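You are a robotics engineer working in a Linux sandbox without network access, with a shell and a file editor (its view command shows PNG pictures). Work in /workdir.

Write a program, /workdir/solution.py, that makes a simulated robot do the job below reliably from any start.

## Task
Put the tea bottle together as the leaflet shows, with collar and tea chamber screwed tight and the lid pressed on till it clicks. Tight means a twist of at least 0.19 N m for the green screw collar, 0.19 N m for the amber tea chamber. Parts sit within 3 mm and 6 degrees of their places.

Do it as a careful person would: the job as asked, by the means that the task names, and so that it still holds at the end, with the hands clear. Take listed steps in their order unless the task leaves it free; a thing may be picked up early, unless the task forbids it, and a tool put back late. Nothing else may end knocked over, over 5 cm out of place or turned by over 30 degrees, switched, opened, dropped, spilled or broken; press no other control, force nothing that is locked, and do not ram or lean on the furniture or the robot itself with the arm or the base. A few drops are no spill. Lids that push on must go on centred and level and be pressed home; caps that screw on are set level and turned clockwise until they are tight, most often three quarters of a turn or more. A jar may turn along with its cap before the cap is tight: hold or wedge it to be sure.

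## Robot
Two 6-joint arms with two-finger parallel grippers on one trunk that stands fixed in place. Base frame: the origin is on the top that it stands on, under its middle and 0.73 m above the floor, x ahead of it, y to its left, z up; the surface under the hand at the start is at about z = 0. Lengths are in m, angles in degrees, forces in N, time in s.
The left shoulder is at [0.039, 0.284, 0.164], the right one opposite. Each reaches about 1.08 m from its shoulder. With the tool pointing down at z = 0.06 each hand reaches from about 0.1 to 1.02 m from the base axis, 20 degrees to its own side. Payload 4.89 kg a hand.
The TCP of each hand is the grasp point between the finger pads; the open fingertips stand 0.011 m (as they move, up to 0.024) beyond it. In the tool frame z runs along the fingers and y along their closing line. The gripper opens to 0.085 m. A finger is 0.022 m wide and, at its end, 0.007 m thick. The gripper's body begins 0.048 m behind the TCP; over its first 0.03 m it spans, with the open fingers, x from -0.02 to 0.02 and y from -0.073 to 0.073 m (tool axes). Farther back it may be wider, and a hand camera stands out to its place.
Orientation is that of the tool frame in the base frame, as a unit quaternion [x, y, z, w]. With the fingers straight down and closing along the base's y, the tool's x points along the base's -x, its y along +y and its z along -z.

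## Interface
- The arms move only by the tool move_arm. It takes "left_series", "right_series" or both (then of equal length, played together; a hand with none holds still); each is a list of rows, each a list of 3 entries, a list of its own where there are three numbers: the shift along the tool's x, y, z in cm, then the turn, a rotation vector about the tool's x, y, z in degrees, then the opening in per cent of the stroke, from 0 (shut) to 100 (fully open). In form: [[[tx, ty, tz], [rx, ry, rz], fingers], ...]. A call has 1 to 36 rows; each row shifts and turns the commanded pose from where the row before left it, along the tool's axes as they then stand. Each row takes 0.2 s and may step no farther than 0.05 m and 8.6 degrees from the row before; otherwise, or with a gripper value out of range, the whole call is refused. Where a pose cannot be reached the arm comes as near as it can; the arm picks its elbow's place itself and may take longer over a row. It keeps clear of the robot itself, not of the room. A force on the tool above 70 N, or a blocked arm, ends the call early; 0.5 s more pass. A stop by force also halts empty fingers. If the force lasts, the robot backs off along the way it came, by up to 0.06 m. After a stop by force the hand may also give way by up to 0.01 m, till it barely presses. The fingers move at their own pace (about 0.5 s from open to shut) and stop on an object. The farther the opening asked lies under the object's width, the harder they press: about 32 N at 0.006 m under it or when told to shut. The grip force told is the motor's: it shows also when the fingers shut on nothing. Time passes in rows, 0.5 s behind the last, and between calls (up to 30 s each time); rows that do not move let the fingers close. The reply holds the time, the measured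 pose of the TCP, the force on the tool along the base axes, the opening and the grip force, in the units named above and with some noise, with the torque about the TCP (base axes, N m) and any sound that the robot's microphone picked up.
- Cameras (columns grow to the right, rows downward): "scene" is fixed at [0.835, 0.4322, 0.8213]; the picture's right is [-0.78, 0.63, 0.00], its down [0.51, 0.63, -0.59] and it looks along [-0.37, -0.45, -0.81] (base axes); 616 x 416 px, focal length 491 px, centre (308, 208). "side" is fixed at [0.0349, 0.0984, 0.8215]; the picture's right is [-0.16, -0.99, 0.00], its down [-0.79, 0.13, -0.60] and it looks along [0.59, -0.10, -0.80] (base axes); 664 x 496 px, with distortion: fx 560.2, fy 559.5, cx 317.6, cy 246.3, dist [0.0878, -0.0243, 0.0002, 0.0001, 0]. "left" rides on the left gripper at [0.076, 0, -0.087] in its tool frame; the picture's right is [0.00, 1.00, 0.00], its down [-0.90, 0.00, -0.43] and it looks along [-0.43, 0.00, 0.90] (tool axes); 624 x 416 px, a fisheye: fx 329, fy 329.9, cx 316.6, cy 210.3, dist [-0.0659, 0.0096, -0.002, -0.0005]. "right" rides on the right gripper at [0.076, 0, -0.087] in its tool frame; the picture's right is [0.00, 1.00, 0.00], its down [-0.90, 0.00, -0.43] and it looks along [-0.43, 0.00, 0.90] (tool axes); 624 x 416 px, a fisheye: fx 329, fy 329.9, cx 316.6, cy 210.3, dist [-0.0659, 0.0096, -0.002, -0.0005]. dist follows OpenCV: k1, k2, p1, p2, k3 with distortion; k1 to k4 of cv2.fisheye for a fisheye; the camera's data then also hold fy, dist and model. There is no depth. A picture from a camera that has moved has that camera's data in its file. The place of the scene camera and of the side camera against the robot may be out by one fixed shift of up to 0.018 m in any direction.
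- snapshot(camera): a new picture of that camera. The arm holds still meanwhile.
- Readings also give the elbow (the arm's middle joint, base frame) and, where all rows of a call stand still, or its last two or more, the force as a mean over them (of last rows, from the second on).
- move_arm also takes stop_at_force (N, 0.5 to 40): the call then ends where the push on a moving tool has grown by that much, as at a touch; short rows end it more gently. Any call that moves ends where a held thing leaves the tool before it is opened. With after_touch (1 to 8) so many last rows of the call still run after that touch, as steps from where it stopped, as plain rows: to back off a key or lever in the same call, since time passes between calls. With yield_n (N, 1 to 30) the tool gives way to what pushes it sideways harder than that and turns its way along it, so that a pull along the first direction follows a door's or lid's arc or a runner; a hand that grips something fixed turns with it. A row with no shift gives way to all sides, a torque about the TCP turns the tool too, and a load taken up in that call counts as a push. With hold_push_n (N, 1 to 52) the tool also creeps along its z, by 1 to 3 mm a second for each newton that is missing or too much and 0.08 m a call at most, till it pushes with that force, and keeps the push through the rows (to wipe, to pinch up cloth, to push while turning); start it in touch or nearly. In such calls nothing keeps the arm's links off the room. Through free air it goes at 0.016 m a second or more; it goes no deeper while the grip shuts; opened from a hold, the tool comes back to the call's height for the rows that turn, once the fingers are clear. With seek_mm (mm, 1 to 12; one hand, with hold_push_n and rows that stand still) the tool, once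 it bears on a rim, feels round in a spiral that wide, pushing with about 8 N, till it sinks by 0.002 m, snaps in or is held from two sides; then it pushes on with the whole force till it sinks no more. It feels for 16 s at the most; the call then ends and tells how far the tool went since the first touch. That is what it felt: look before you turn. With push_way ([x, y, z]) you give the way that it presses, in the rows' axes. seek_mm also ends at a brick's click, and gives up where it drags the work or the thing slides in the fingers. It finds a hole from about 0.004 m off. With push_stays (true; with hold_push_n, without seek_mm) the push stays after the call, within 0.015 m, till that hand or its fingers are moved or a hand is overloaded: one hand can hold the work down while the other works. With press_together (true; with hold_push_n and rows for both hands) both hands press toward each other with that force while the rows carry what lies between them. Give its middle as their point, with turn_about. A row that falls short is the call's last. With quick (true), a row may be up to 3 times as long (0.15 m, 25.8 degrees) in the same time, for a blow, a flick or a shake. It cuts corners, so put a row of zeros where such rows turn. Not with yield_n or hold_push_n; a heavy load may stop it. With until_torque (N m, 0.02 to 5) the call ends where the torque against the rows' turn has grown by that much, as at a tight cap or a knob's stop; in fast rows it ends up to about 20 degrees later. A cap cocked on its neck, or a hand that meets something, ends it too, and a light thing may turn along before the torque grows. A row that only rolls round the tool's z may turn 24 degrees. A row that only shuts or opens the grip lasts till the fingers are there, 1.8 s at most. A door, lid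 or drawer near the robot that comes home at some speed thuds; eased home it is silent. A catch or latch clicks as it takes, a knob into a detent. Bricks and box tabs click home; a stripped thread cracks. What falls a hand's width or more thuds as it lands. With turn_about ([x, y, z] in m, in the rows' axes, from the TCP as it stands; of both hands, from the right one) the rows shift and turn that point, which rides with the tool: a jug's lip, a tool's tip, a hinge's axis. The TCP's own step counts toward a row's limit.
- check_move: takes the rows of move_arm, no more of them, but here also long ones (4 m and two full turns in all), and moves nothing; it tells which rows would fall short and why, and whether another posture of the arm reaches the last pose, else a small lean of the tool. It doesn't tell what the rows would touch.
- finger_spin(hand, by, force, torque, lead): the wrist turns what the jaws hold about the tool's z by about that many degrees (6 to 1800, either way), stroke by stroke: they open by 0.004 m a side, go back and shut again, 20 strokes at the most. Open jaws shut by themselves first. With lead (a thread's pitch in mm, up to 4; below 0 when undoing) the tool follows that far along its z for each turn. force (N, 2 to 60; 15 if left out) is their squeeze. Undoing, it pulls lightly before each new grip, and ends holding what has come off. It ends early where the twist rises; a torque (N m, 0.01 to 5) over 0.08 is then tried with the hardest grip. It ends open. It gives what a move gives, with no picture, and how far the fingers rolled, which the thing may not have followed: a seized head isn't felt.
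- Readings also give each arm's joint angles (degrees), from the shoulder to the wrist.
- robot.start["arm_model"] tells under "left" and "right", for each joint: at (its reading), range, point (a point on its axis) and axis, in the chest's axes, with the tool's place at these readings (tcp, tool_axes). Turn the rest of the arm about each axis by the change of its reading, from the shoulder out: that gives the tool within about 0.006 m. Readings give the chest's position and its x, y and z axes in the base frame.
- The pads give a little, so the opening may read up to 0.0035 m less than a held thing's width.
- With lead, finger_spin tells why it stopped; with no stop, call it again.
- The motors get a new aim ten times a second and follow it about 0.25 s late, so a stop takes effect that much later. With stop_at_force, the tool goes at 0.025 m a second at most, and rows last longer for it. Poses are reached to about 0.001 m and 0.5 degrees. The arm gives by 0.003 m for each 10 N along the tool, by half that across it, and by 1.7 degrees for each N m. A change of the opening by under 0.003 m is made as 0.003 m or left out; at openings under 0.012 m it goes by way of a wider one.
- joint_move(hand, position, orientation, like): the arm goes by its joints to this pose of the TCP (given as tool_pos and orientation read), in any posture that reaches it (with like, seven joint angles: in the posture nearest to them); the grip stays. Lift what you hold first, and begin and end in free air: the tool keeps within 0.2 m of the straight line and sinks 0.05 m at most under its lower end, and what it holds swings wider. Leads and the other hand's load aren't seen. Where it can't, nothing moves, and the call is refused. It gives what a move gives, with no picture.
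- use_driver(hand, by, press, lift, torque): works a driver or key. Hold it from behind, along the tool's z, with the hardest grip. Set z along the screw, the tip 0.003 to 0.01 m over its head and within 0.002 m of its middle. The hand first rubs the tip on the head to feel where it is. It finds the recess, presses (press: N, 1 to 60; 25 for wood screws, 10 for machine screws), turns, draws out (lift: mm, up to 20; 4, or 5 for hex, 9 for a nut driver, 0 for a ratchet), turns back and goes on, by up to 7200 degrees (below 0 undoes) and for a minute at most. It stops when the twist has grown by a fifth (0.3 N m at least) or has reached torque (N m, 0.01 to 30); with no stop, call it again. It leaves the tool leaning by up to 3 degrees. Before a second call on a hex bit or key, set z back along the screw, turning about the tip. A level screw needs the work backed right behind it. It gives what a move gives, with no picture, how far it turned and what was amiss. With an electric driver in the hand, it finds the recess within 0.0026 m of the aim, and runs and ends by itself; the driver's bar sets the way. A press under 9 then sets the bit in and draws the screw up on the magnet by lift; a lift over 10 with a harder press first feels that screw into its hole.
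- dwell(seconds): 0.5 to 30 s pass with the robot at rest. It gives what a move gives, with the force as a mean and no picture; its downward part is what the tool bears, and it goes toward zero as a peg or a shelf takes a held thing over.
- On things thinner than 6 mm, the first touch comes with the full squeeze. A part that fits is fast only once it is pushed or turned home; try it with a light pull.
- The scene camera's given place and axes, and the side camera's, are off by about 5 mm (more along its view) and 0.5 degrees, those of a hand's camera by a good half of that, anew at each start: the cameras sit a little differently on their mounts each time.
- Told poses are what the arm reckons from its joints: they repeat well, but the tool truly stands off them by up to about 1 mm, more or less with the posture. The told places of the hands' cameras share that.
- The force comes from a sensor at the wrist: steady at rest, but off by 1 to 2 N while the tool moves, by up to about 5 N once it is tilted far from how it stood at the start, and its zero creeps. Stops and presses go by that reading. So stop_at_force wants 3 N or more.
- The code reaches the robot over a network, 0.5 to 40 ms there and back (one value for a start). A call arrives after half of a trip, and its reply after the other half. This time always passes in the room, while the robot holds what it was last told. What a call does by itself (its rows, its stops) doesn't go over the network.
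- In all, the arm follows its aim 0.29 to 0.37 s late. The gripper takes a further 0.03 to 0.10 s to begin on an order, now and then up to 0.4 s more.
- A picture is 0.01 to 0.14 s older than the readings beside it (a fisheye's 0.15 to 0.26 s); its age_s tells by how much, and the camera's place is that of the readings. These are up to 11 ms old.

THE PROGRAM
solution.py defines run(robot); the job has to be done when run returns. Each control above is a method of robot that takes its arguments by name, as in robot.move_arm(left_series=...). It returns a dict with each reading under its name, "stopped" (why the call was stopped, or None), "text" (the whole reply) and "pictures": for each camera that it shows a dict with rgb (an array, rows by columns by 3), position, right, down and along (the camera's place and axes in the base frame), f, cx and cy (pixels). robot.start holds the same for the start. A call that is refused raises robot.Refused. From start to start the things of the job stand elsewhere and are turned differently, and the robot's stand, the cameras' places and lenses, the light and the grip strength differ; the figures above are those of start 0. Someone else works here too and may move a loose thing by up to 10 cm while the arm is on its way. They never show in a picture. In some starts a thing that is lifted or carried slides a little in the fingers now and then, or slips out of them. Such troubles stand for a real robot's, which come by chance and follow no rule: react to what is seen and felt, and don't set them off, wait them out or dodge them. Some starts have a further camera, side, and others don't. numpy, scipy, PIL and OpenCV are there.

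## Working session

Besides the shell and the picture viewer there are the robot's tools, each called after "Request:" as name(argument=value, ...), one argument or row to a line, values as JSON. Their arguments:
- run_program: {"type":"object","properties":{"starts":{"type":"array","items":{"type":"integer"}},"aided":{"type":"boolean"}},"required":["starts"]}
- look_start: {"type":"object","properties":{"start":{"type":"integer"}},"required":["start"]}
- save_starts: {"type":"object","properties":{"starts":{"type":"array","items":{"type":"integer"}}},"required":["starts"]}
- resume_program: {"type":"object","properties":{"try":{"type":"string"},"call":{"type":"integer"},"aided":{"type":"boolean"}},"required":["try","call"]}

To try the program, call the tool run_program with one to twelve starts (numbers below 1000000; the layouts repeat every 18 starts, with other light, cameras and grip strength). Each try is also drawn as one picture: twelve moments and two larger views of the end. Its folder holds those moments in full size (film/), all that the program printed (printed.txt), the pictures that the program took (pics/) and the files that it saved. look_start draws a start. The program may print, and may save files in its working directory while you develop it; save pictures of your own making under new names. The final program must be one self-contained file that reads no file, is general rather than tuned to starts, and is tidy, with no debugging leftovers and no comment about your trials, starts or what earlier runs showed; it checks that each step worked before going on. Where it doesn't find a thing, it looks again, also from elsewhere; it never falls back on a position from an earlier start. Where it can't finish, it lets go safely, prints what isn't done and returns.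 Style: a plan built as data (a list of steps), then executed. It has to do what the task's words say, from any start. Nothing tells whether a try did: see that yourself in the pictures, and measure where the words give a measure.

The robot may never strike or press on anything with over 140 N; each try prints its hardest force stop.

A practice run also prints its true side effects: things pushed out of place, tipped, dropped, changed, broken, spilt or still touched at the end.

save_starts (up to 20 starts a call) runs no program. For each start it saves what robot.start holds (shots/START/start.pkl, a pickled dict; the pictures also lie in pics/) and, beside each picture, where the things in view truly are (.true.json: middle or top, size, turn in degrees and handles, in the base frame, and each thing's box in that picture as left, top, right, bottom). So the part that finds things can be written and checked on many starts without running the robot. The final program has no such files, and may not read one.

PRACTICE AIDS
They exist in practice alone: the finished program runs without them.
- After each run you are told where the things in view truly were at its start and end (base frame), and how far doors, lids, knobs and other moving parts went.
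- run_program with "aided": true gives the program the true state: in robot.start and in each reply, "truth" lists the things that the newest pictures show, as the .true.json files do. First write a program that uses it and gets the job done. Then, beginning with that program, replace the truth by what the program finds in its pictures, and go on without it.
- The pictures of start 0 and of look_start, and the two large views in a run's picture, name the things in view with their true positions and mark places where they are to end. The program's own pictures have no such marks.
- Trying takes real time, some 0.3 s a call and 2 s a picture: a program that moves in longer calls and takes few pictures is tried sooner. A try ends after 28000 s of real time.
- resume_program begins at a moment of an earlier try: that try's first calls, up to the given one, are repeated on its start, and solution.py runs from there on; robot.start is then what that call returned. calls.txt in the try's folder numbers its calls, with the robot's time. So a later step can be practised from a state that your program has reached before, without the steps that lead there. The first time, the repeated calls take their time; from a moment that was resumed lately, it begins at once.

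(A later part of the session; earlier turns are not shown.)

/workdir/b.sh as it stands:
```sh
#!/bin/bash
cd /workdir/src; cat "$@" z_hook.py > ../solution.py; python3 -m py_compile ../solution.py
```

```bash
cd /workdir; ./b.sh a_head.py b_see.py c_hand.py d_job.py; wc src/*.py; cat src/a_head.py src/b_see.py
```

```text
    38    163   1225 src/a_head.py
   344   2338  18421 src/b_see.py
   282   1915  15393 src/b_see_old.py
   157    807   7650 src/c_hand.py
   830   4641  40641 src/d_job.py
   110    913   7039 src/x1.py
    29    210   1353 src/x2.py
    34    263   2072 src/x3.py
    32    252   1953 src/x4.py
    38    280   2183 src/x5.py
    49    378   3008 src/x6.py
    23    186   1518 src/x7.py
    23    108    917 src/x8.py
    30    204   1746 src/x9.py
   120   1167   9112 src/z_hook.py
  2139  13825 114231 total
from contextlib import suppress
from dataclasses import dataclass, field, replace
from functools import cache
from itertools import product

import cv2
import numpy as np
from scipy.spatial import ConvexHull
from scipy.spatial.transform import Rotation

STROKE = 0.085
UP = np.array([0.0, 0.0, 1.0])
LEVEL, ANYWAY = np.eye(3)[:2], np.eye(3)
REACHES = np.array([12, 8, 5, 3, 2, 1.5, 1.5])      # pixels searched for an edge in the rounds of a fit


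class Trouble(Exception):
    """A step went wrong in a way that another attempt may put right."""


def wrap(degrees):
    return (degrees + 180.0) % 360.0 - 180.0


def unit(degrees):
    return np.array([np.cos(np.radians(degrees)), np.sin(np.radians(degrees))])


def tool_axes(heading, pitch=0.0, bank=0.0):
    """Fingers down and the camera standing out toward a heading; pitch swings the camera up, bank the +y finger."""
    x = np.append(unit(heading), 0.0)
    swing = Rotation.from_euler("YX", [pitch, -bank], degrees=True).as_matrix()
    return np.column_stack([x, np.cross(-UP, x), -UP]) @ swing


def tip_length(opening):
    """How far the fingertips stand beyond the TCP at an opening."""
    return np.sqrt(0.0571 ** 2 - (opening / 2 - 0.005) ** 2) - 0.0321


# ---------------------------------------------------------------- the parts

@dataclass(frozen=True, eq=False)
class Part:
    """A solid of revolution. Sizes are in mm, heights from the part's own foot."""
    name: str
    tubes: tuple            # (inner radius, outer radius, from, to) of its opaque walls
    edges: tuple            # (radius, height) of the circles that show in a picture
    seat: float = 0.0       # height of its foot in the finished bottle
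    colour: tuple = ()      # least and most redness, blueness and brightness against the surroundings
    lying: float = 90.0     # tilt at which it comes to rest on its side
    glass: tuple = ()       # its clear walls

    @property
    def height(self):
        return max(tube[3] for tube in self.tubes + self.glass) / 1000

    @property
    def radius(self):
        return max(tube[1] for tube in self.tubes) / 1000

    def depth(self, axis):
        """How far it reaches below its middle when its top points along an axis."""
        rims = np.array([(outer, z) for _, outer, *ends in self.tubes for z in ends]) / 1000
        return np.max(rims[:, 0] * np.hypot(*axis[:2]) - (rims[:, 1] - self.height / 2) * axis[2])


BODY = Part("body", ((0, 27.8, 0, 10.5),), ((27.8, 0), (27.8, 10.5), (24.5, 104.5), (20.9, 125), (16.6, 125)),
            colour=((-0.45, -0.15, -0.8), (-0.05, 0.05, -0.15)), glass=((22, 24.5, 10.5, 104.5), (16.6, 20.9, 112, 125)))
SLEEVE = Part("sleeve", ((25.4, 28, 0, 55.3),), ((28, 0), (25.4, 0), (28, 55.3), (25.4, 55.3)),
              10, ((-1.6, -0.12, -0.9), (-0.6, 0.2, 0.6)))
BASKET = Part("basket", ((0, 13.6, 0, 25), (13.5, 14.5, 25, 51), (15, 20.4, 51, 52), (15.4, 16.5, 52, 63.2)),
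              ((13.6, 0), (20.4, 52), (15.4, 63.2)), 75, ((-0.25, -0.08, -0.9), (0.03, 0.17, -0.1)), 82.5)
RING = Part("ring", ((17.5, 20.9, 0, 3.4),), (), 127, ((0.12, -0.8, -1.3), (0.65, 0.05, 0.5)))
COLLAR = Part("collar", ((22, 25.5, 0, 28), (19.8, 20.9, 28, 42)),
              ((25.5, 0), (22, 0), (25.5, 28), (22.1, 30.1), (20.9, 42), (19.8, 42)),
              113, ((-0.55, -0.22, -1.3), (-0.1, 0.05, -0.33)))
DISC = Part("disc", ((0, 18.7, 0, 2), (0, 5.4, 2, 26.5), (0, 5.8, 26.5, 29.8)), ((18.7, 2), (5.8, 29.4)),
            141, ((-0.2, -0.05, -0.6), (0.0, 0.14, -0.12)), 114)
CHAMBER = Part("chamber", ((23, 26, 0, 51.6), (20.4, 22.6, 51.6, 59.8)),
               ((26, 0), (23, 0), (26, 51.6), (22.6, 51.6), (22.6, 59.8), (20.4, 59.8)),
               141, ((0.08, -0.55, -0.6), (0.33, -0.18, 0.15)))
LID = Part("lid", ((24.5, 26.9, 0, 13.5), (0, 25, 13.5, 15.9)),
           ((26.9, 0), (24.5, 0), (24.5, 13.3), (26.9, 13.5), (25, 15.9), (21.1, 15.9)),
           193, ((-0.6, -0.17, -1.1), (-0.15, 0.07, -0.4)))
KNOB = Part("knob", ((0, 5.8, 0, 3),), ((6.0, 2.9), (6.1, 2.2)), 167.4)     # the top of the disc's stem
PARTS = (BODY, SLEEVE, BASKET, RING, COLLAR, DISC, CHAMBER, LID)


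def assembly(parts):
    """The body with some parts in their seats, as one solid."""
    return Part("bottle",
                tuple((inner, outer, low + part.seat, high + part.seat)
                      for part in parts for inner, outer, low, high in part.tubes),
                tuple((radius, height + part.seat) for part in parts for radius, height in part.edges),
                glass=BODY.glass)


@dataclass
class Pose:
    """Where a part's middle is and which way its top points, and how well a picture bears that out."""
    middle: np.ndarray
    axis: np.ndarray = field(default_factory=UP.copy)
    score: float = 0.0

    @property
    def xy(self):
        return self.middle[:2]

    @property
    def tilt(self):
        return np.degrees(np.arccos(np.clip(self.axis[2], -1, 1)))

    @property
    def lean(self):
        """The heading toward which its top leans."""
        return np.degrees(np.arctan2(self.axis[1], self.axis[0]))

    def frame(self):
        side = np.cross(self.axis, [1.0, 0, 0] if abs(self.axis[0]) < 0.8 else [0, 1.0, 0])
        side /= np.linalg.norm(side)
        return np.column_stack([side, np.cross(self.axis, side), self.axis])


def leaning(tilt, heading):
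    return np.append(np.sin(np.radians(tilt)) * unit(heading), np.cos(np.radians(tilt)))


def standing(part, xy, foot):
    return Pose(np.append(xy, foot + part.height / 2))


def hidden_by(part, pose, points, eye):
    """Which points have one of a part's walls between them and the eye."""
    frame, foot = pose.frame(), pose.middle - pose.axis * part.height / 2
    points = (points - foot) @ frame * 1000
    rays = (eye - foot) @ frame * 1000 - points
    rays /= np.linalg.norm(rays, axis=1, keepdims=True)
    hidden = np.zeros(len(points), bool)
    rise = np.where(abs(rays[:, 2]) < 1e-6, 1e-6, rays[:, 2])
    nearest = -(points[:, :2] * rays[:, :2]).sum(1) / np.maximum((rays[:, :2] ** 2).sum(1), 1e-9)
    for inner, outer, low, high in part.tubes:
        ends = (np.array([[low + 0.1], [high - 0.1]]) - points[:, 2]) / rise
        enter, leave = np.maximum(ends.min(0), 0.0), ends.max(0)
        radii = [np.hypot(*(points[:, :2] + rays[:, :2] * t[:, None]).T)
                 for t in (enter, leave, np.clip(nearest, enter, leave))]
        hidden |= (leave > enter) & (radii[2] < outer - 0.1) & (np.maximum(radii[0], radii[1]) > inner + 0.1)
    return hidden


def outline(part, pose, eye, spacing=3.0):
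    """Points and tangents (base frame) along the edges of a part that can be seen from the eye."""
    frame = pose.frame()
    foot = pose.middle - pose.axis * part.height / 2
    near = frame.T @ (eye - foot) * 1000
    points, tangents = [], []

    def circle(radius, height):
        angle = np.linspace(0, 2 * np.pi, int(2 * np.pi * radius / spacing), endpoint=False)
        cos, sin = np.cos(angle), np.sin(angle)
        return np.column_stack([radius * cos, radius * sin, 0 * cos + height]), np.column_stack([-sin, cos, 0 * cos])

    if part is RING:
        inner, outer, _, thickness = part.tubes[0]
        core, along = circle((inner + outer) / 2, thickness / 2)
        across = np.cross(along, near - core)
        across *= thickness / 2 / np.linalg.norm(across, axis=1, keepdims=True)
        return foot + np.vstack([core + across, core - across]) @ frame.T / 1000, np.vstack([along, along]) @ frame.T
    for radius, height in part.edges:
        spots, along = circle(radius, height)
        points.append(spots)
        tangents.append(along)
    away = np.hypot(*near[:2])
    for _, radius, low, high in part.tubes + part.glass:
        if away > radius and high - low > 5:
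            heights = np.arange(low + spacing / 2, high, spacing)
            for angle in np.arctan2(near[1], near[0]) + np.array([1, -1]) * np.arccos(radius / away):
                points.append([[radius * np.cos(angle), radius * np.sin(angle), z] for z in heights])
                tangents.append(np.tile(UP, (len(heights), 1)))
    points, tangents = foot + np.vstack(points) @ frame.T / 1000, np.vstack(tangents) @ frame.T
    seen = ~hidden_by(part, pose, points, eye)
    return points[seen], tangents[seen]


# ---------------------------------------------------------------- seeing

class View:
    """A picture from a hand camera, with the hand's state at that moment."""

    def __init__(self, picture, tool_pos, tool_rot, width, mount):
        self.picture, self.tool_pos, self.tool_rot, self.width = picture, tool_pos, tool_rot, width
        self.image = np.sqrt(cv2.GaussianBlur(picture["rgb"].astype(np.float32), (0, 0), 0.6) / 255 + 0.02)
        self.screens = []           # (part, pose) of what stands in the way
        self.remount(mount)
        across, down = (cv2.Sobel(self.image, cv2.CV_32F, *order, scale=1 / 8) for order in ((1, 0), (0, 1)))
        xx, yy, xy = (across ** 2).sum(2), (down ** 2).sum(2), (across * down).sum(2)
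        slope = np.sqrt(xx + yy) + 1e-6
        self.grain = np.dstack([xx - yy, 2 * xy]) / (slope * (slope + 0.03))[..., None]

    def remount(self, mount):
        """Correct the camera's told place by a shift and a turn in its own axes."""
        axes = np.column_stack([self.picture[name] for name in ("right", "down", "along")])
        self.eye = np.array(self.picture["position"]) + axes @ mount[:3]
        self.axes = axes @ Rotation.from_rotvec(mount[3:]).as_matrix()

    def project(self, points):
        picture = self.picture
        x, y, z = ((points - self.eye) @ self.axes).T
        radial = np.maximum(np.hypot(x, y), 1e-9)
        angle = np.minimum(np.arctan2(radial, z), 1.4)
        scale = angle * np.polyval([*picture["dist"][::-1], 1.0], angle ** 2) / radial
        return np.column_stack([picture["f"] * scale * x + picture["cx"], picture["fy"] * scale * y + picture["cy"]])

    def frames(self, points):
        """Which points lie within the picture."""
        pixels = self.project(points)
        rows, columns = self.image.shape[:2]
        inside = (pixels > 3).all(1) & (pixels < [columns - 4, rows - 4]).all(1)
        return inside & (np.hypot(*(pixels - [self.picture["cx"], self.picture["cy"]]).T) < 0.95 * self.picture["f"])

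    def shows(self, points):
        """Which points lie within the picture and not behind the gripper."""
        shown = self.frames(points)
        eye = (self.eye - self.tool_pos) @ self.tool_rot
        rays = (points - self.tool_pos) @ self.tool_rot - eye
        tip, half = tip_length(self.width), self.width / 2
        for face in (0.012, 0.0, -0.012):
            reach = (face - eye[0]) / np.minimum(rays[:, 0], -1e-6)
            _, y, z = (eye + rays * reach[:, None]).T
            outer = np.minimum(half + 0.011 + 0.6 * np.maximum(tip - 0.015 - z, 0), 0.078)
            inner = half - 0.0012 - np.maximum(tip - 0.04 - z, 0)
            shown &= ~((reach < 1) & (z < tip + 0.0015) & (((abs(y) > inner) & (abs(y) < outer)) | (z < -0.045)))
        return shown

    def trace(self, part, pose, spacing=3.0):
        """The part's visible edges: points, their pixels, the pixels' normals, and the share not hidden."""
        points, tangents = outline(part, pose, self.eye, spacing)
        shown = self.shows(points)
        for screen in self.screens:
            shown &= ~hidden_by(*screen, points, self.eye)
        points, tangents = points[shown], tangents[shown]
        pixels = self.project(points)
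        along = self.project(points + 0.0005 * tangents) - pixels
        normals = along[:, ::-1] * [1, -1] / np.maximum(np.linalg.norm(along, axis=1, keepdims=True), 1e-9)
        return points, pixels, normals, shown.mean()

    def sample(self, pixels):
        pixels = pixels.astype(np.float32)
        return cv2.remap(self.image, pixels[..., 0], pixels[..., 1], cv2.INTER_CUBIC, borderMode=cv2.BORDER_REPLICATE)

    def nearest_edges(self, pixels, normals, reach):
        """For each pixel, how far along its normal the picture's edge lies, and how strong that is (0 to 1)."""
        offsets = np.arange(-reach - 1.0, reach + 1.01, 0.5)
        colours = self.sample(pixels[:, None] + normals[:, None] * offsets[:, None])
        slope = np.linalg.norm(colours[:, 2:] - colours[:, :-2], axis=2)
        before, here, after = slope[:, :-2], slope[:, 1:-1], slope[:, 2:]
        offsets = offsets[2:-2]
        merit = ((here >= before) & (here > after)) * here / (here + 0.03) * np.exp(-0.5 * (offsets / reach) ** 2)
        best = np.arange(len(pixels)), merit.argmax(1)
        before, here, after = before[best], here[best], after[best]
        between = 0.25 * (after - before) / np.maximum(2 * here - before - after, 1e-6)
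        return offsets[best[1]] + np.clip(between, -0.25, 0.25), (merit[best] > 0) * here / (here + 0.03)

    def misfit(self, part, pose, reach, motions):
        """Rows along a part's edges: how far the picture's edge lies off, its strength, and what each motion does."""
        points, pixels, normals, _ = self.trace(part, pose, 2.0)
        if len(points) < 20:
            return np.zeros((0, 2 + len(motions(points))))
        slopes = [((self.project(points + 1e-4 * motion) - pixels) * normals).sum(1) / 1e-4 for motion in motions(points)]
        return np.column_stack([*self.nearest_edges(pixels, normals, reach), *slopes])

    def pixels_per_metre(self, place):
        return self.picture["f"] / np.linalg.norm(place - self.eye)

    def support(self, grain, pixels, normals):
        """How well the picture's edges run along the model's, for each row of pixels."""
        found = cv2.remap(grain, np.asarray(pixels, np.float32), None, cv2.INTER_LINEAR)
        wanted = np.column_stack([normals[:, 0] ** 2 - normals[:, 1] ** 2, 2 * normals[:, 0] * normals[:, 1]])
        return found.reshape(len(found), -1) @ np.float32(wanted).ravel() / len(normals)

    def colour(self, pose, pixels):
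        """Redness, blueness and brightness against the surroundings, just inside a part's outline."""
        hull = cv2.convexHull(pixels.astype(np.float32))[:, 0]
        inward = pixels.mean(0) - hull
        inward *= 0.0017 * self.pixels_per_metre(pose.middle) / np.linalg.norm(inward, axis=1, keepdims=True)
        inside, outside = np.median(2 * np.log(np.maximum(self.sample(np.stack([hull + inward, hull - 3 * inward])), 0.1)), 1)
        return np.array([inside[0] - inside[1], inside[2] - inside[1], inside[1] - outside[1]])

    def likeness(self, part, pose):
        """How well the colour at a pose suits a part, from 0 to 1."""
        pixels = self.trace(part, pose)[1]
        if not part.colour or len(pixels) < 12:
            return 1.0
        colour = self.colour(pose, pixels)
        excess = (colour - np.clip(colour, *part.colour)) / [0.08, 0.08, 0.15 if pose.tilt < 25 else 0.5]
        return np.exp(-excess @ excess)

    def rating(self, part, pose):
        """How sure it is, by its edges, that a part shows at a pose."""
        _, pixels, normals, share = self.trace(part, pose, 2.5)
        if len(pixels) < 15:
            return 0.0
        gaps, strength = self.nearest_edges(pixels, normals, 1.5)
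        closeness = np.mean(strength * np.exp(-0.5 * (gaps / 0.7) ** 2))
        return (self.support(self.grain, pixels[None], normals)[0] + closeness) / 2 * share ** 0.25


def candidates(views, part, rests, centre, reach, count):
    """The poses with the best edge support in all views on a grid round a centre; rests are (height of middle, axis)."""
    scale = max(view.pixels_per_metre(np.append(centre, rests[0][0])) for view in views)
    step = np.clip((2.4 if len(views) > 1 else 1.6) / scale, 0.0015, 0.003)
    cell = 20 * step
    fine = np.arange(-9.5, 10) * step
    shifts = np.stack(np.meshgrid(fine, fine), -1).reshape(-1, 2).astype(np.float32)
    grains = [cv2.GaussianBlur(view.grain, (0, 0), 0.5 * step * scale) for view in views]
    coarse = cell * np.arange(-round(reach / cell), round(reach / cell) + 1)
    cells = centre + np.stack(np.meshgrid(coarse, coarse), -1).reshape(-1, 2)
    found = []
    for xy, (height, axis) in product(cells[np.linalg.norm(cells - centre, axis=1) < reach + cell / 2], rests):
        middle, supports = np.append(xy, height), []
        for view, grain in zip(views, grains):
            if not view.frames(middle[None])[0] or np.linalg.norm(middle - view.eye) > 0.6:
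                continue
            points, pixels, normals, share = view.trace(part, Pose(middle, axis), 6.0)
            if share >= 0.4:
                slopes = np.float32([(view.project(points + 0.001 * way) - pixels).ravel() / 0.001 for way in LEVEL])
                shifted = (np.float32(pixels).ravel() + shifts @ slopes).reshape(len(shifts), -1, 2)
                supports.append(view.support(grain, shifted, normals) * share ** 0.5)
        if len(supports) >= min(2, len(views)):
            support = np.sum(supports, 0) / (len(supports) + 0.5)
            found.append(Pose(middle + np.append(shifts[support.argmax()], 0), axis, support.max()))
    return sorted(found, key=lambda pose: -pose.score)[:count]


def robust_step(rows, reach, stiffness, offset=0.0):
    """The amounts of the motions that close the gaps best, with stray edges counting little."""
    gaps, strength, slopes = rows[:, 0], rows[:, 1], rows[:, 2:]
    step = np.zeros(slopes.shape[1])
    for _ in range(4):
        weighted = slopes.T * strength ** 2 / (1 + ((gaps - slopes @ step) / (0.3 * reach)) ** 2)
        step = np.linalg.solve(weighted @ slopes + np.eye(len(step)) * stiffness, weighted @ gaps - stiffness * offset)
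    return step


def match(views, part, pose, shifts=LEVEL, turns=(), widest=5, coloured=False):
    """Move a pose along some directions and about some axes till its edges meet those in the views, and rate it."""
    pose = Pose(pose.middle.copy(), pose.axis.copy())
    shifts, turns = np.reshape(shifts, (-1, 3)), np.reshape(turns, (-1, 3)) / part.radius

    def motions(points):
        return [*shifts, *(np.cross(turn, points - pose.middle) for turn in turns)]

    for reach in REACHES[REACHES <= widest]:
        step = robust_step(np.vstack([view.misfit(part, pose, reach, motions) for view in views]), reach, 1e4)
        pose.middle += step[:len(shifts)] @ shifts
        pose.axis = Rotation.from_rotvec(step[len(shifts):] @ turns).apply(pose.axis)
    pose.score = np.mean([view.rating(part, pose) * (view.likeness(part, pose) if coloured else 1.0) for view in views])
    return pose


def best(poses):
    return max(poses, key=lambda pose: pose.score, default=Pose(np.zeros(3)))


def calibrate(sightings, poses, mount):
    """The camera's error on its mount, from standing parts seen from several sides; poses are put right too."""
    parts = list(poses)
    stiffness = np.array([0.003 ** -2] * 3 + [0.006 ** -2] * 3 + [1e3] * 2 * len(parts))
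    for reach in (5, 5, 4, 4, 3, 3, 2, 2, 2, 1.5, 1.5, 1.5):
        rows = []
        for view, part in sightings:
            view.remount(mount)
            rows.append(view.misfit(part, poses[part], reach, lambda points: [
                *-view.axes.T, *(np.cross(points - view.eye, axis) for axis in view.axes.T),
                *(way * (other is part) for other in parts for way in LEVEL)]))
        step = robust_step(np.vstack(rows), reach, stiffness, np.append(mount, np.zeros(2 * len(parts))))
        mount = mount + step[:6]
        for part, shift in zip(parts, step[6:].reshape(-1, 2)):
            poses[part].middle[:2] += shift
    for view, _ in sightings:
        view.remount(mount)
    return mount
```

```bash
cd /workdir; cat src/c_hand.py; cat src/z_hook.py; cat src/x9.py
```

```text
# ---------------------------------------------------------------- moving

@cache
def hand_points(opening):
    """Points over the fingers, their links, the gripper's body, its camera and the wrist, in the tool's frame."""
    tip, half = tip_length(opening), opening / 2
    boxes = (((-0.011, 0.011), (half, half + 0.008), (tip - 0.02, tip)),
             ((-0.014, 0.014), (half, half + 0.022), (-0.02, tip - 0.028)),
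             ((-0.02, 0.02), (0.0, 0.073), (-0.078, -0.02)),
             ((-0.06, 0.098), (0.0, 0.035), (-0.125, -0.077)),
             ((-0.04, 0.04), (0.0, 0.04), (-0.28, -0.125)))
    grids = [np.meshgrid(*(np.linspace(low, high, 2 + int((high - low) / 0.014)) for low, high in box)) for box in boxes]
    points = np.vstack([np.stack(grid, -1).reshape(-1, 3) for grid in grids])
    return np.vstack([points, points * [1, -1, 1]])


class Hand:
    """One arm with its gripper and camera."""

    def __init__(self, robot, side):
        self.robot, self.side = robot, side
        self.sign = 1 if side == "left" else -1
        model = robot.start["arm_model"][side]
        self.base = np.array(model["point"][0][:2]) + robot.start["chest position"][:2]
        self.wrist_offset = abs(np.subtract(model["tcp"], model["point"][0]) @ model["axis"][1])
        self.roll_sign = np.sign(model["axis"][-1][2])
        self.opening = STROKE
        self.mount = np.zeros(6)
        self.read(robot.start)

    def read(self, reply):
        def get(name):
            return reply[f"{self.side}_{name}"]

        self.pos = np.array(get("tool_pos"))
        self.rot = Rotation.from_quat(get("orientation")).as_matrix()
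        self.force, self.twist = np.array(get("contact_force")), get("torque")[2]
        self.width, self.squeeze = get("grip_width"), get("grasp_force")
        self.stopped, self.text = reply["stopped"], reply["text"]
        self.dropped = "left the tool" in (self.stopped or "")
        rough = self.neutral(self.pos) + self.roll_sign * get("joint angles")[-1]
        self.heading = rough + wrap(np.degrees(np.arctan2(self.rot[1, 1], self.rot[0, 1])) + 90.0 - rough)
        self.pitch = np.degrees(np.arctan2(self.rot[2, 0], -self.rot[2, 2]))
        self.bank = np.degrees(np.arcsin(self.rot[2, 1]))

    def neutral(self, place):
        """The heading that has the wrist's roll in the middle of its range at a place."""
        dx, dy = place[:2] - self.base
        aside = np.arcsin(min(1.0, self.wrist_offset / np.hypot(dx, dy)))
        return 180.0 + np.degrees(np.arctan2(dy, dx) + self.sign * aside)

    def wrist_height(self, place, heading, pitch):
        """How high the wrist's first joint is; it sinks as the fingers point away from the arm."""
        fingers = tool_axes(heading, pitch)[:, 2]
        outward = -fingers[:2] @ unit(self.neutral(place))
        return place[2] - 0.242 * fingers[2] - 0.1 * outward / np.hypot(outward, fingers[2])

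    def row(self, shift=(0, 0, 0), turn=(0, 0, 0)):
        return [[100.0 * v for v in shift], [float(v) for v in turn], float(100.0 * self.opening / STROKE)]

    def play(self, rows, **options):
        for first in range(0, len(rows), 36):
            self.read(self.robot.move_arm(**{f"{self.side}_series": rows[first:first + 36]}, **options))
            if self.dropped:
                raise Trouble("a part slipped out of the fingers")
            if self.stopped:
                break

    def rows_through(self, stations):
        """One row to each station in turn; a station is a place and the tool's angles."""
        rows, pos, rot = [], self.pos, self.rot
        for place, *angles in stations:
            following = tool_axes(*angles)
            rows.append(self.row(rot.T @ (place - pos), Rotation.from_matrix(rot.T @ following).as_rotvec(degrees=True)))
            pos, rot = place, following
        return rows

    def move(self, place, heading=None, pitch=None, bank=0.0, pace=0.04):
        """A straight, eased move."""
        begin = np.array([*self.pos, self.heading, self.pitch, self.bank])
        end = np.array([*place, self.heading if heading is None else heading, self.pitch if pitch is None else pitch, bank])
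        count = max(np.linalg.norm((end - begin)[:3]) / pace, np.linalg.norm((end - begin)[3:]) / 7.5)
        weights = [0.4] + [1.0] * int(np.ceil(count)) + [0.4] if count > 1 else [1.0]
        stations = begin + np.outer(np.cumsum(weights) / sum(weights), end - begin)
        self.play(self.rows_through([(station[:3], *station[3:]) for station in stations]))
        if self.stopped:
            raise Trouble(f"the {self.side} hand was stopped on its way")

    def shift(self, step, pace=0.04):
        self.move(self.pos + step, pace=pace)

    def rise(self, height, pace=0.04):
        self.move([*self.pos[:2], height], pace=pace)

    def feel(self, step, force):
        """Go slowly by a step, stopping at a touch; tells whether it touched."""
        count = max(1, int(np.ceil(np.linalg.norm(step) / 0.005)))
        self.play([self.row(self.rot.T @ step / count)] * count, stop_at_force=force)
        return bool(self.stopped)

    def sink(self, height, force):
        return self.feel(UP * (height - self.pos[2]), force)

    def settle(self, xy, tolerance=0.0003):
        """Bring the TCP exactly over a place. The joints stick on tiny moves, so each try takes a run-up."""
        for _ in range(6):
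            miss = np.append(xy - self.pos[:2], 0.0)
            if np.linalg.norm(miss) < tolerance:
                return
            run_up = np.append(0.002 * unit(self.neutral(self.pos) + 90), 0.004)
            self.play([self.row(self.rot.T @ run_up), self.row(), self.row(self.rot.T @ (0.7 * miss - run_up))])

    def reaches(self, stations):
        """Whether the hand can go through each (place, heading, pitch) in turn."""
        place, heading, pitch = stations[0]
        begin, end = np.array([*self.pos, self.heading, self.pitch]), np.array([*place, heading, pitch])
        between = [(station[:3], *station[3:]) for station in np.linspace(begin, end, 5)[1:-1]]
        rows = self.rows_through(between + list(stations))
        return "short" not in self.robot.check_move(**{f"{self.side}_series": rows})["text"]

    def grip(self, opening):
        self.opening = float(np.clip(opening, 0.0, STROKE))
        self.play([self.row()] * 3)

    def holds(self, width):
        return self.squeeze > 5.0 and abs(self.width - width) < 0.003

    def mean_squeeze(self):
        readings = [self.squeeze]
        for _ in range(2):
            self.read(self.robot.dwell(seconds=0.5))
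            readings.append(self.squeeze)
        return np.mean(readings)

    def carried(self, pose):
        """A pose in the tool's frame."""
        return Pose((pose.middle - self.pos) @ self.rot, pose.axis @ self.rot)

    def seen_at(self, held):
        """A carried pose in the base frame."""
        return Pose(self.pos + self.rot @ held.middle, self.rot @ held.axis)

    def roll(self, degrees, step=20.0, **options):
        """Turn about the tool's z; more than zero is clockwise from above."""
        count = max(1, int(np.ceil(abs(degrees) / step)))
        self.play([self.row(turn=(0, 0, degrees / count))] * count, **options)

    def push(self, newtons, rows=8, **options):
        self.play([self.row()] * rows, hold_push_n=newtons, **options)

    def look(self):
        """A picture, taken once the arm has come to rest."""
        self.read(self.robot.dwell(seconds=0.5))
        picture = self.robot.snapshot(camera=self.side)["pictures"][self.side]
        return View(picture, self.pos, self.rot, self.width, self.mount)


# ======== development harness ========
RESUME = None
import pickle as _pk, builtins as _b, traceback as _tb, time as _time
np.set_printoptions(precision=4, suppress=True, linewidth=200)
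_log = open('log.txt', 'w')
def log(*a):
    _log.write(' '.join(str(x) for x in a).replace(', ', ',') + '\n'); _log.flush()
def print(*a):
    log('PRINT', *a); _b.print(*a)
ARM0 = {'left': {'at': [23.65, 15.11, 0.0, 73.91, 89.03, 90.0, 23.65], 'range': [[-170.0, 170.0], [-95.0, 112.0], [0.0, 0.0], [2.0, 164.0], [-66.0, 273.0], [-170.0, 170.0], [-175.0, 175.0]], 'point': [[0.06, 0.42, 0.0], [0.0046, 0.2936, 0.0], [0.0046, 0.2936, 0.0], [0.1587, 0.3691, 0.4103], [0.5177, 0.2119, 0.417], [0.4667, 0.0956, 0.417], [0.5584, 0.0554, 0.3171]], 'axis': [[0.0, 0.0, -1.0], [0.4012, 0.916, 0.0], [0.0, 0.0, 0.0], [0.4012, 0.916, 0.0], [-0.4012, -0.916, 0.0], [0.916, -0.4012, 0.0003], [-0.0002, 0.0001, 1.0]], 'tcp': [0.5584, 0.0554, 0.175], 'tool_axes': [[-1.0, 0.0001, -0.0002], [0.0001, 1.0, -0.0001], [0.0002, -0.0001, -1.0]]}, 'right': {'at': [-11.96, -6.85, 0.0, 95.12, 88.33, 90.14, -11.99], 'range': [[-170.0, 170.0], [-95.0, 112.0], [0.0, 0.0], [2.0, 164.0], [-66.0, 273.0], [-170.0, 170.0], [-175.0, 175.0]], 'point': [[0.06, -0.42, 0.0], [0.0886, -0.285, 0.0], [0.0886, -0.285, 0.0], [0.0119, -0.4026, 0.422], [0.3952, -0.4839, 0.4339], [0.4215, -0.3596, 0.4339], [0.5194, -0.3806, 0.334]], 'axis': [[0.0, 0.0, 1.0], [0.2073, 0.9783, 0.0], [0.0, 0.0, 0.0], [0.2073, 0.9783, 0.0], [-0.2073, -0.9783, 0.0], [-0.9783, 0.2073, -0.0011], [0.0006, -0.0026, -1.0]], 'tcp': [0.5195, -0.381, 0.1919], 'tool_axes': [[-1.0, -0.0005, -0.0006], [-0.0005, 1.0, -0.0026], [0.0006, -0.0026, -1.0]]}}
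class Spy:
    def __init__(s, robot):
        s.r = robot; s.start = dict({'arm_model': ARM0}, **robot.start); s.Refused = robot.Refused; s.truth = {}; s.shots = []; s.last = robot.start; s.n = 0; s.tag = ''
        s.note(robot.start)
    def note(s, rep):
        if 'left_tool_pos' in rep: s.last = rep
        for t in rep.get('truth') or []:
            n = t['name'].split()[-1] if 'tray' not in t['name'] else t['name'].split()[0]
            if 'tilt' not in t: continue
            o = s.truth.get(n)
            if o and (np.abs(np.subtract(o['centre'], t['centre'])).max() > (0.0005 if n in ('leaflet', 'grey', 'cream') else 0.0015) or abs(o['tilt'] - t['tilt']) > 1):
                log('     ~', n, t['centre'], 'tilt', t['tilt'], 'yaw', t['yaw']); s.shown = True
                s.truth[n] = t
            elif o: o['now'] = t
            else: s.truth[n] = t
            s.truth[n]['now'] = {k: v for k, v in t.items() if k != 'now'}
        return rep
    def T(s, n): return s.truth[n]['now']
    def move_arm(s, **k):
        rep = s.r.move_arm(**k); s.n += 1
        h = 'left' if 'left_series' in k else 'right'; rows = k[h + '_series']
        R = Rotation.from_quat(rep[h + '_orientation']).as_matrix()
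        extra = ' '.join(l for l in rep['text'].split('\n') if not l.startswith(('left_', 'right_', 'clock', 'chest', 'left joints', 'right joints')))
        extra = extra.replace("the force on the tool changed by as much as was asked; the commanded pose now lies on the row's line, as far along as the tool got", 'TOUCH').replace('; the commanded pose is now the measured one', '').replace('stopped in row ', 'r').replace(' (left hand)', '').replace(' (right hand)', '')
        opts = ' '.join('%s=%s' % (a.replace('stop_at_force', 'saf').replace('hold_push_n', 'push').replace('until_torque', 'ut'), v) for a, v in k.items() if 'series' not in a)
        log('#%d t%.0f %s n%d %s| %.1f %.1f %.1f h%.0f l%.1f F%s T%.2f c%.1f w%.1f g%.1f %s' % (s.n, rep['clock'], h[0].upper(), len(rows), opts, *(1000 * np.array(rep[h + '_tool_pos'])),
            (np.degrees(np.arctan2(R[1, 1], R[0, 1])) + 90) % 360, np.degrees(np.arccos(min(1, -R[2, 2]))), rep[h + '_contact_force'], rep[h + '_torque'][2], rows[-1][2] * .85, 1000 * rep[h + '_grip_width'], rep[h + '_grasp_force'], extra[:300]))
        return s.note(rep)
    def check_move(s, **k):
        s.n += 1; return s.r.check_move(**k)
    def dwell(s, **k):
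        s.n += 1; rep = s.r.dwell(**k)
        if 'heard' in rep['text'] or 'left the' in rep['text']: log('#%d dwell' % s.n, [l for l in rep['text'].split('\n') if 'heard' in l or 'left the' in l])
        return s.note(rep)
    def snapshot(s, camera):
        rep = s.note(s.r.snapshot(camera=camera)); s.n += 1
        pic = dict(rep['pictures'][camera]); pic['cam'] = camera; pic['tag'] = s.tag; pic['n'] = s.n
        pic['truth'] = {n: t['now'] for n, t in s.truth.items()}
        pic['seen'] = [t['name'].split()[-1] for t in rep.get('truth') or []]
        if camera in ('left', 'right'):
            pic['tool'] = (np.array(s.last[camera + '_tool_pos']), Rotation.from_quat(s.last[camera + '_orientation']).as_matrix()); pic['width'] = s.last[camera + '_grip_width']
        pic['png'] = cv2.imencode('.png', pic.pop('rgb'))[1]
        s.shots.append(pic); log('#%d snap %s [%d] %s' % (s.n, camera, len(s.shots) - 1, s.tag))
        return rep
SPY = None
def _err(part, pose):
    t = SPY.truth.get(getattr(part, 'name', '')) if SPY else None
    if pose is None: return 'None'
    s = '%s tilt %.1f sc %.2f' % (np.round(pose.middle * 1000, 1), pose.tilt, pose.score)
    if t: s += ' ERR %s ttilt %s' % (np.round((pose.middle - t['now']['centre']) * 1000, 1), t['now']['tilt'])
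    return s
def _wrap(name, after=None, head=False):
    f = getattr(Job, name, None)
    if f is None: return
    def g(self, *a, **k):
        global JOB
        JOB = self
        label = name + ' ' + ' '.join(getattr(x, 'name', x) for x in a if isinstance(x, (Part, str)))
        if head: log('=====' if head == 1 else '--', label); SPY.tag = label
        r = f(self, *a, **k)
        if after: log('     >', label, after(self, a, r))
        return r
    g.__name__ = name
    setattr(Job, name, g)
if 'Job' in globals():
    _wrap('survey', lambda j, a, r: ''.join('\n       %s %s' % (p.name, _err(p, q)) for p, q in j.poses.items()), 1)
    _wrap('calibrate', lambda j, a, r: '%s body %s' % (np.round(j.hand.mount * 1000, 1), _err(BODY, j.poses[BODY])), 1)
    for _n in ('put', 'screw', 'press', 'ease_down', 'straighten'): _wrap(_n, None, 1)
    for _n in ('approach', 'take', 'lower', 'set_down', 'stand_up', 'let_go', 'coax_ring'): _wrap(_n, None, 2)
    _wrap('line_up', lambda j, a, r: np.round(r * 1000, 1), 2)
    _wrap('search', lambda j, a, r: _err(a[0], j.poses[a[0]]), 2)
    _wrap('spot', lambda j, a, r: _err(a[1], r))
    _wrap('measure_load', lambda j, a, r: j.load.part.name + ' ' + _err(j.load.part, r))
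    _wrap('spot_bottle', lambda j, a, r: '%s %s' % (None if r is None else round(r * 1000, 1), _err(BODY, j.poses[BODY])))
    _wrap('inspect', lambda j, a, r: '%s | %.1f %.1f' % (_err(a[0], j.poses[a[0]]), r[0] * 1000, r[1] * 1000), 2)
    _wrap('knob_offset', lambda j, a, r: '%.1f true %s' % (np.linalg.norm(r) * 1000, SPY.T('disc')['tilt'] if 'disc' in SPY.truth else '?'))
    _wrap('regrip', lambda j, a, r: '%s want %.1f' % (r, a[1] * 1000))
    _wrap('choose', lambda j, a, r: '%s h%.0f p%.0f room %.1f at %s' % (j.hand.side, r.heading, r.pitch, r.room * 1000, np.round(r.place * 1000)))
_states = []
def _state(j):
    return dict(poses={p.name: (q.middle.tolist(), q.axis.tolist()) for p, q in j.poses.items()}, fitted=[p.name for p in j.fitted], mounts=[h.mount.tolist() for h in j.hands], hand=j.hand.side,
                driven=[p.name for p in j.driven], opening=[h.opening for h in j.hands], homes={p.name: q.middle.tolist() for p, q in j.homes.items()}, lost=[p.name for p in j.lost], placed=[p.name for p in j.placed])
if 'perform' in globals():
    _perform = perform
    def perform(job, step):
        if RESUME and not _states:
            P = {p.name: p for p in PARTS}
            job.poses = {P[n]: Pose(np.array(a), np.array(b)) for n, (a, b) in RESUME['poses'].items()}
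            for n in RESUME['fitted'][1:]: job.poses[P[n]] = None; job.fit(P[n])
            for h, m, o in zip(job.hands, RESUME['mounts'], RESUME['opening']): h.mount = np.array(m); h.opening = o
            job.hand = job.hands[RESUME['hand'] == 'right']; job.driven = {P[n] for n in RESUME['driven']}
            job.homes = {P[n]: Pose(np.array(a)) for n, a in RESUME['homes'].items()}; job.lost = {P[n] for n in RESUME['lost']}; job.placed = {P[n] for n in RESUME['placed']}
            SPY.n = RESUME['n']
        _states.append(dict(_state(job), title=step.title, n=SPY.n)); _pk.dump(_states, open('states.pkl', 'wb'))
        return _perform(job, step)
    if RESUME:
        _i = [s.title for s in PLAN].index(RESUME['title']); PLAN = PLAN[_i:_i + RESUME['count']]
_run = run
if len(__import__('os').sched_getaffinity(0)) > 0: cv2.setNumThreads(1)
def run(robot):
    global SPY
    SPY = spy = Spy(robot); t0 = _time.process_time()
    try: _run(spy)
    except Exception:
        log(_tb.format_exc()); _b.print('EXC', _tb.format_exc()[-300:])
    finally:
        log('cpu %.0f' % (_time.process_time() - t0))
        _pk.dump(spy.shots, open('shots.pkl', 'wb'))

def drop_test(self, part):
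    rng = np.random.default_rng(int(abs(self.homes[part].xy).sum() * 1e6) + SPY.n)
    if part is SLEEVE and REACHMAP:
        for hand in self.hands:
            self.use(hand)
            for y in (0.2, 0.1, 0.0, -0.1, -0.2):
                log('REACH', hand.side, y, ''.join('#' if hand.reaches([(np.array([x, y, z]), hand.neutral(np.array([x, y])), 0.0) for z in (0.2, 0.04)]) else '.' for x in (0.0, 0.04, 0.08, 0.12, 0.16, 0.6, 0.68, 0.74)))
    for _ in range(3):
        self.take(part, self.approach(part))
        hand = self.hand
        xy = self.homes[part].xy + (self.axis - self.homes[part].xy) * rng.uniform(0, 0.4)
        hand.rise(0.2); hand.move([*xy, rng.uniform(0.17, 0.22)], None, rng.uniform(-1, 1) * 20 + 25 * rng.choice([-1, 1]))
        hand.grip(self.load.grip.clear if part is not RING else 0.06); self.lose(); hand.shift(0.03 * UP); hand.read(self.robot.dwell(seconds=2)); hand.shift(0.01 * UP)
        t = SPY.T(part.name); log('RESULT dropped', part.name, t['centre'], t['tilt'])
        if t['tilt'] > 5 or part is RING: break
def mend(self, part):
    self.take(part, self.approach(part))
    t = SPY.T(part.name); log('RESULT retaken', part.name, t['centre'], t['tilt'])
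    self.hand.shift(0.05 * UP); self.measure_load(self.hand.look())
    self.set_down(); self.search(part)
Job.drop_test, Job.mend = drop_test, mend
REACHMAP = True
PLAN = PLAN[:3] + [Step(a + " " + p.name, a, p) for p in (SLEEVE, BASKET, COLLAR, DISC, CHAMBER, LID, RING) for a in ("drop_test", "mend")]
def run(robot):
    job = Job(robot)
    for step in PLAN:
        for _ in range(4 if step.action != 'drop_test' else 1):
            if perform(job, step): break
        else: print('FAILED', step.title)
```

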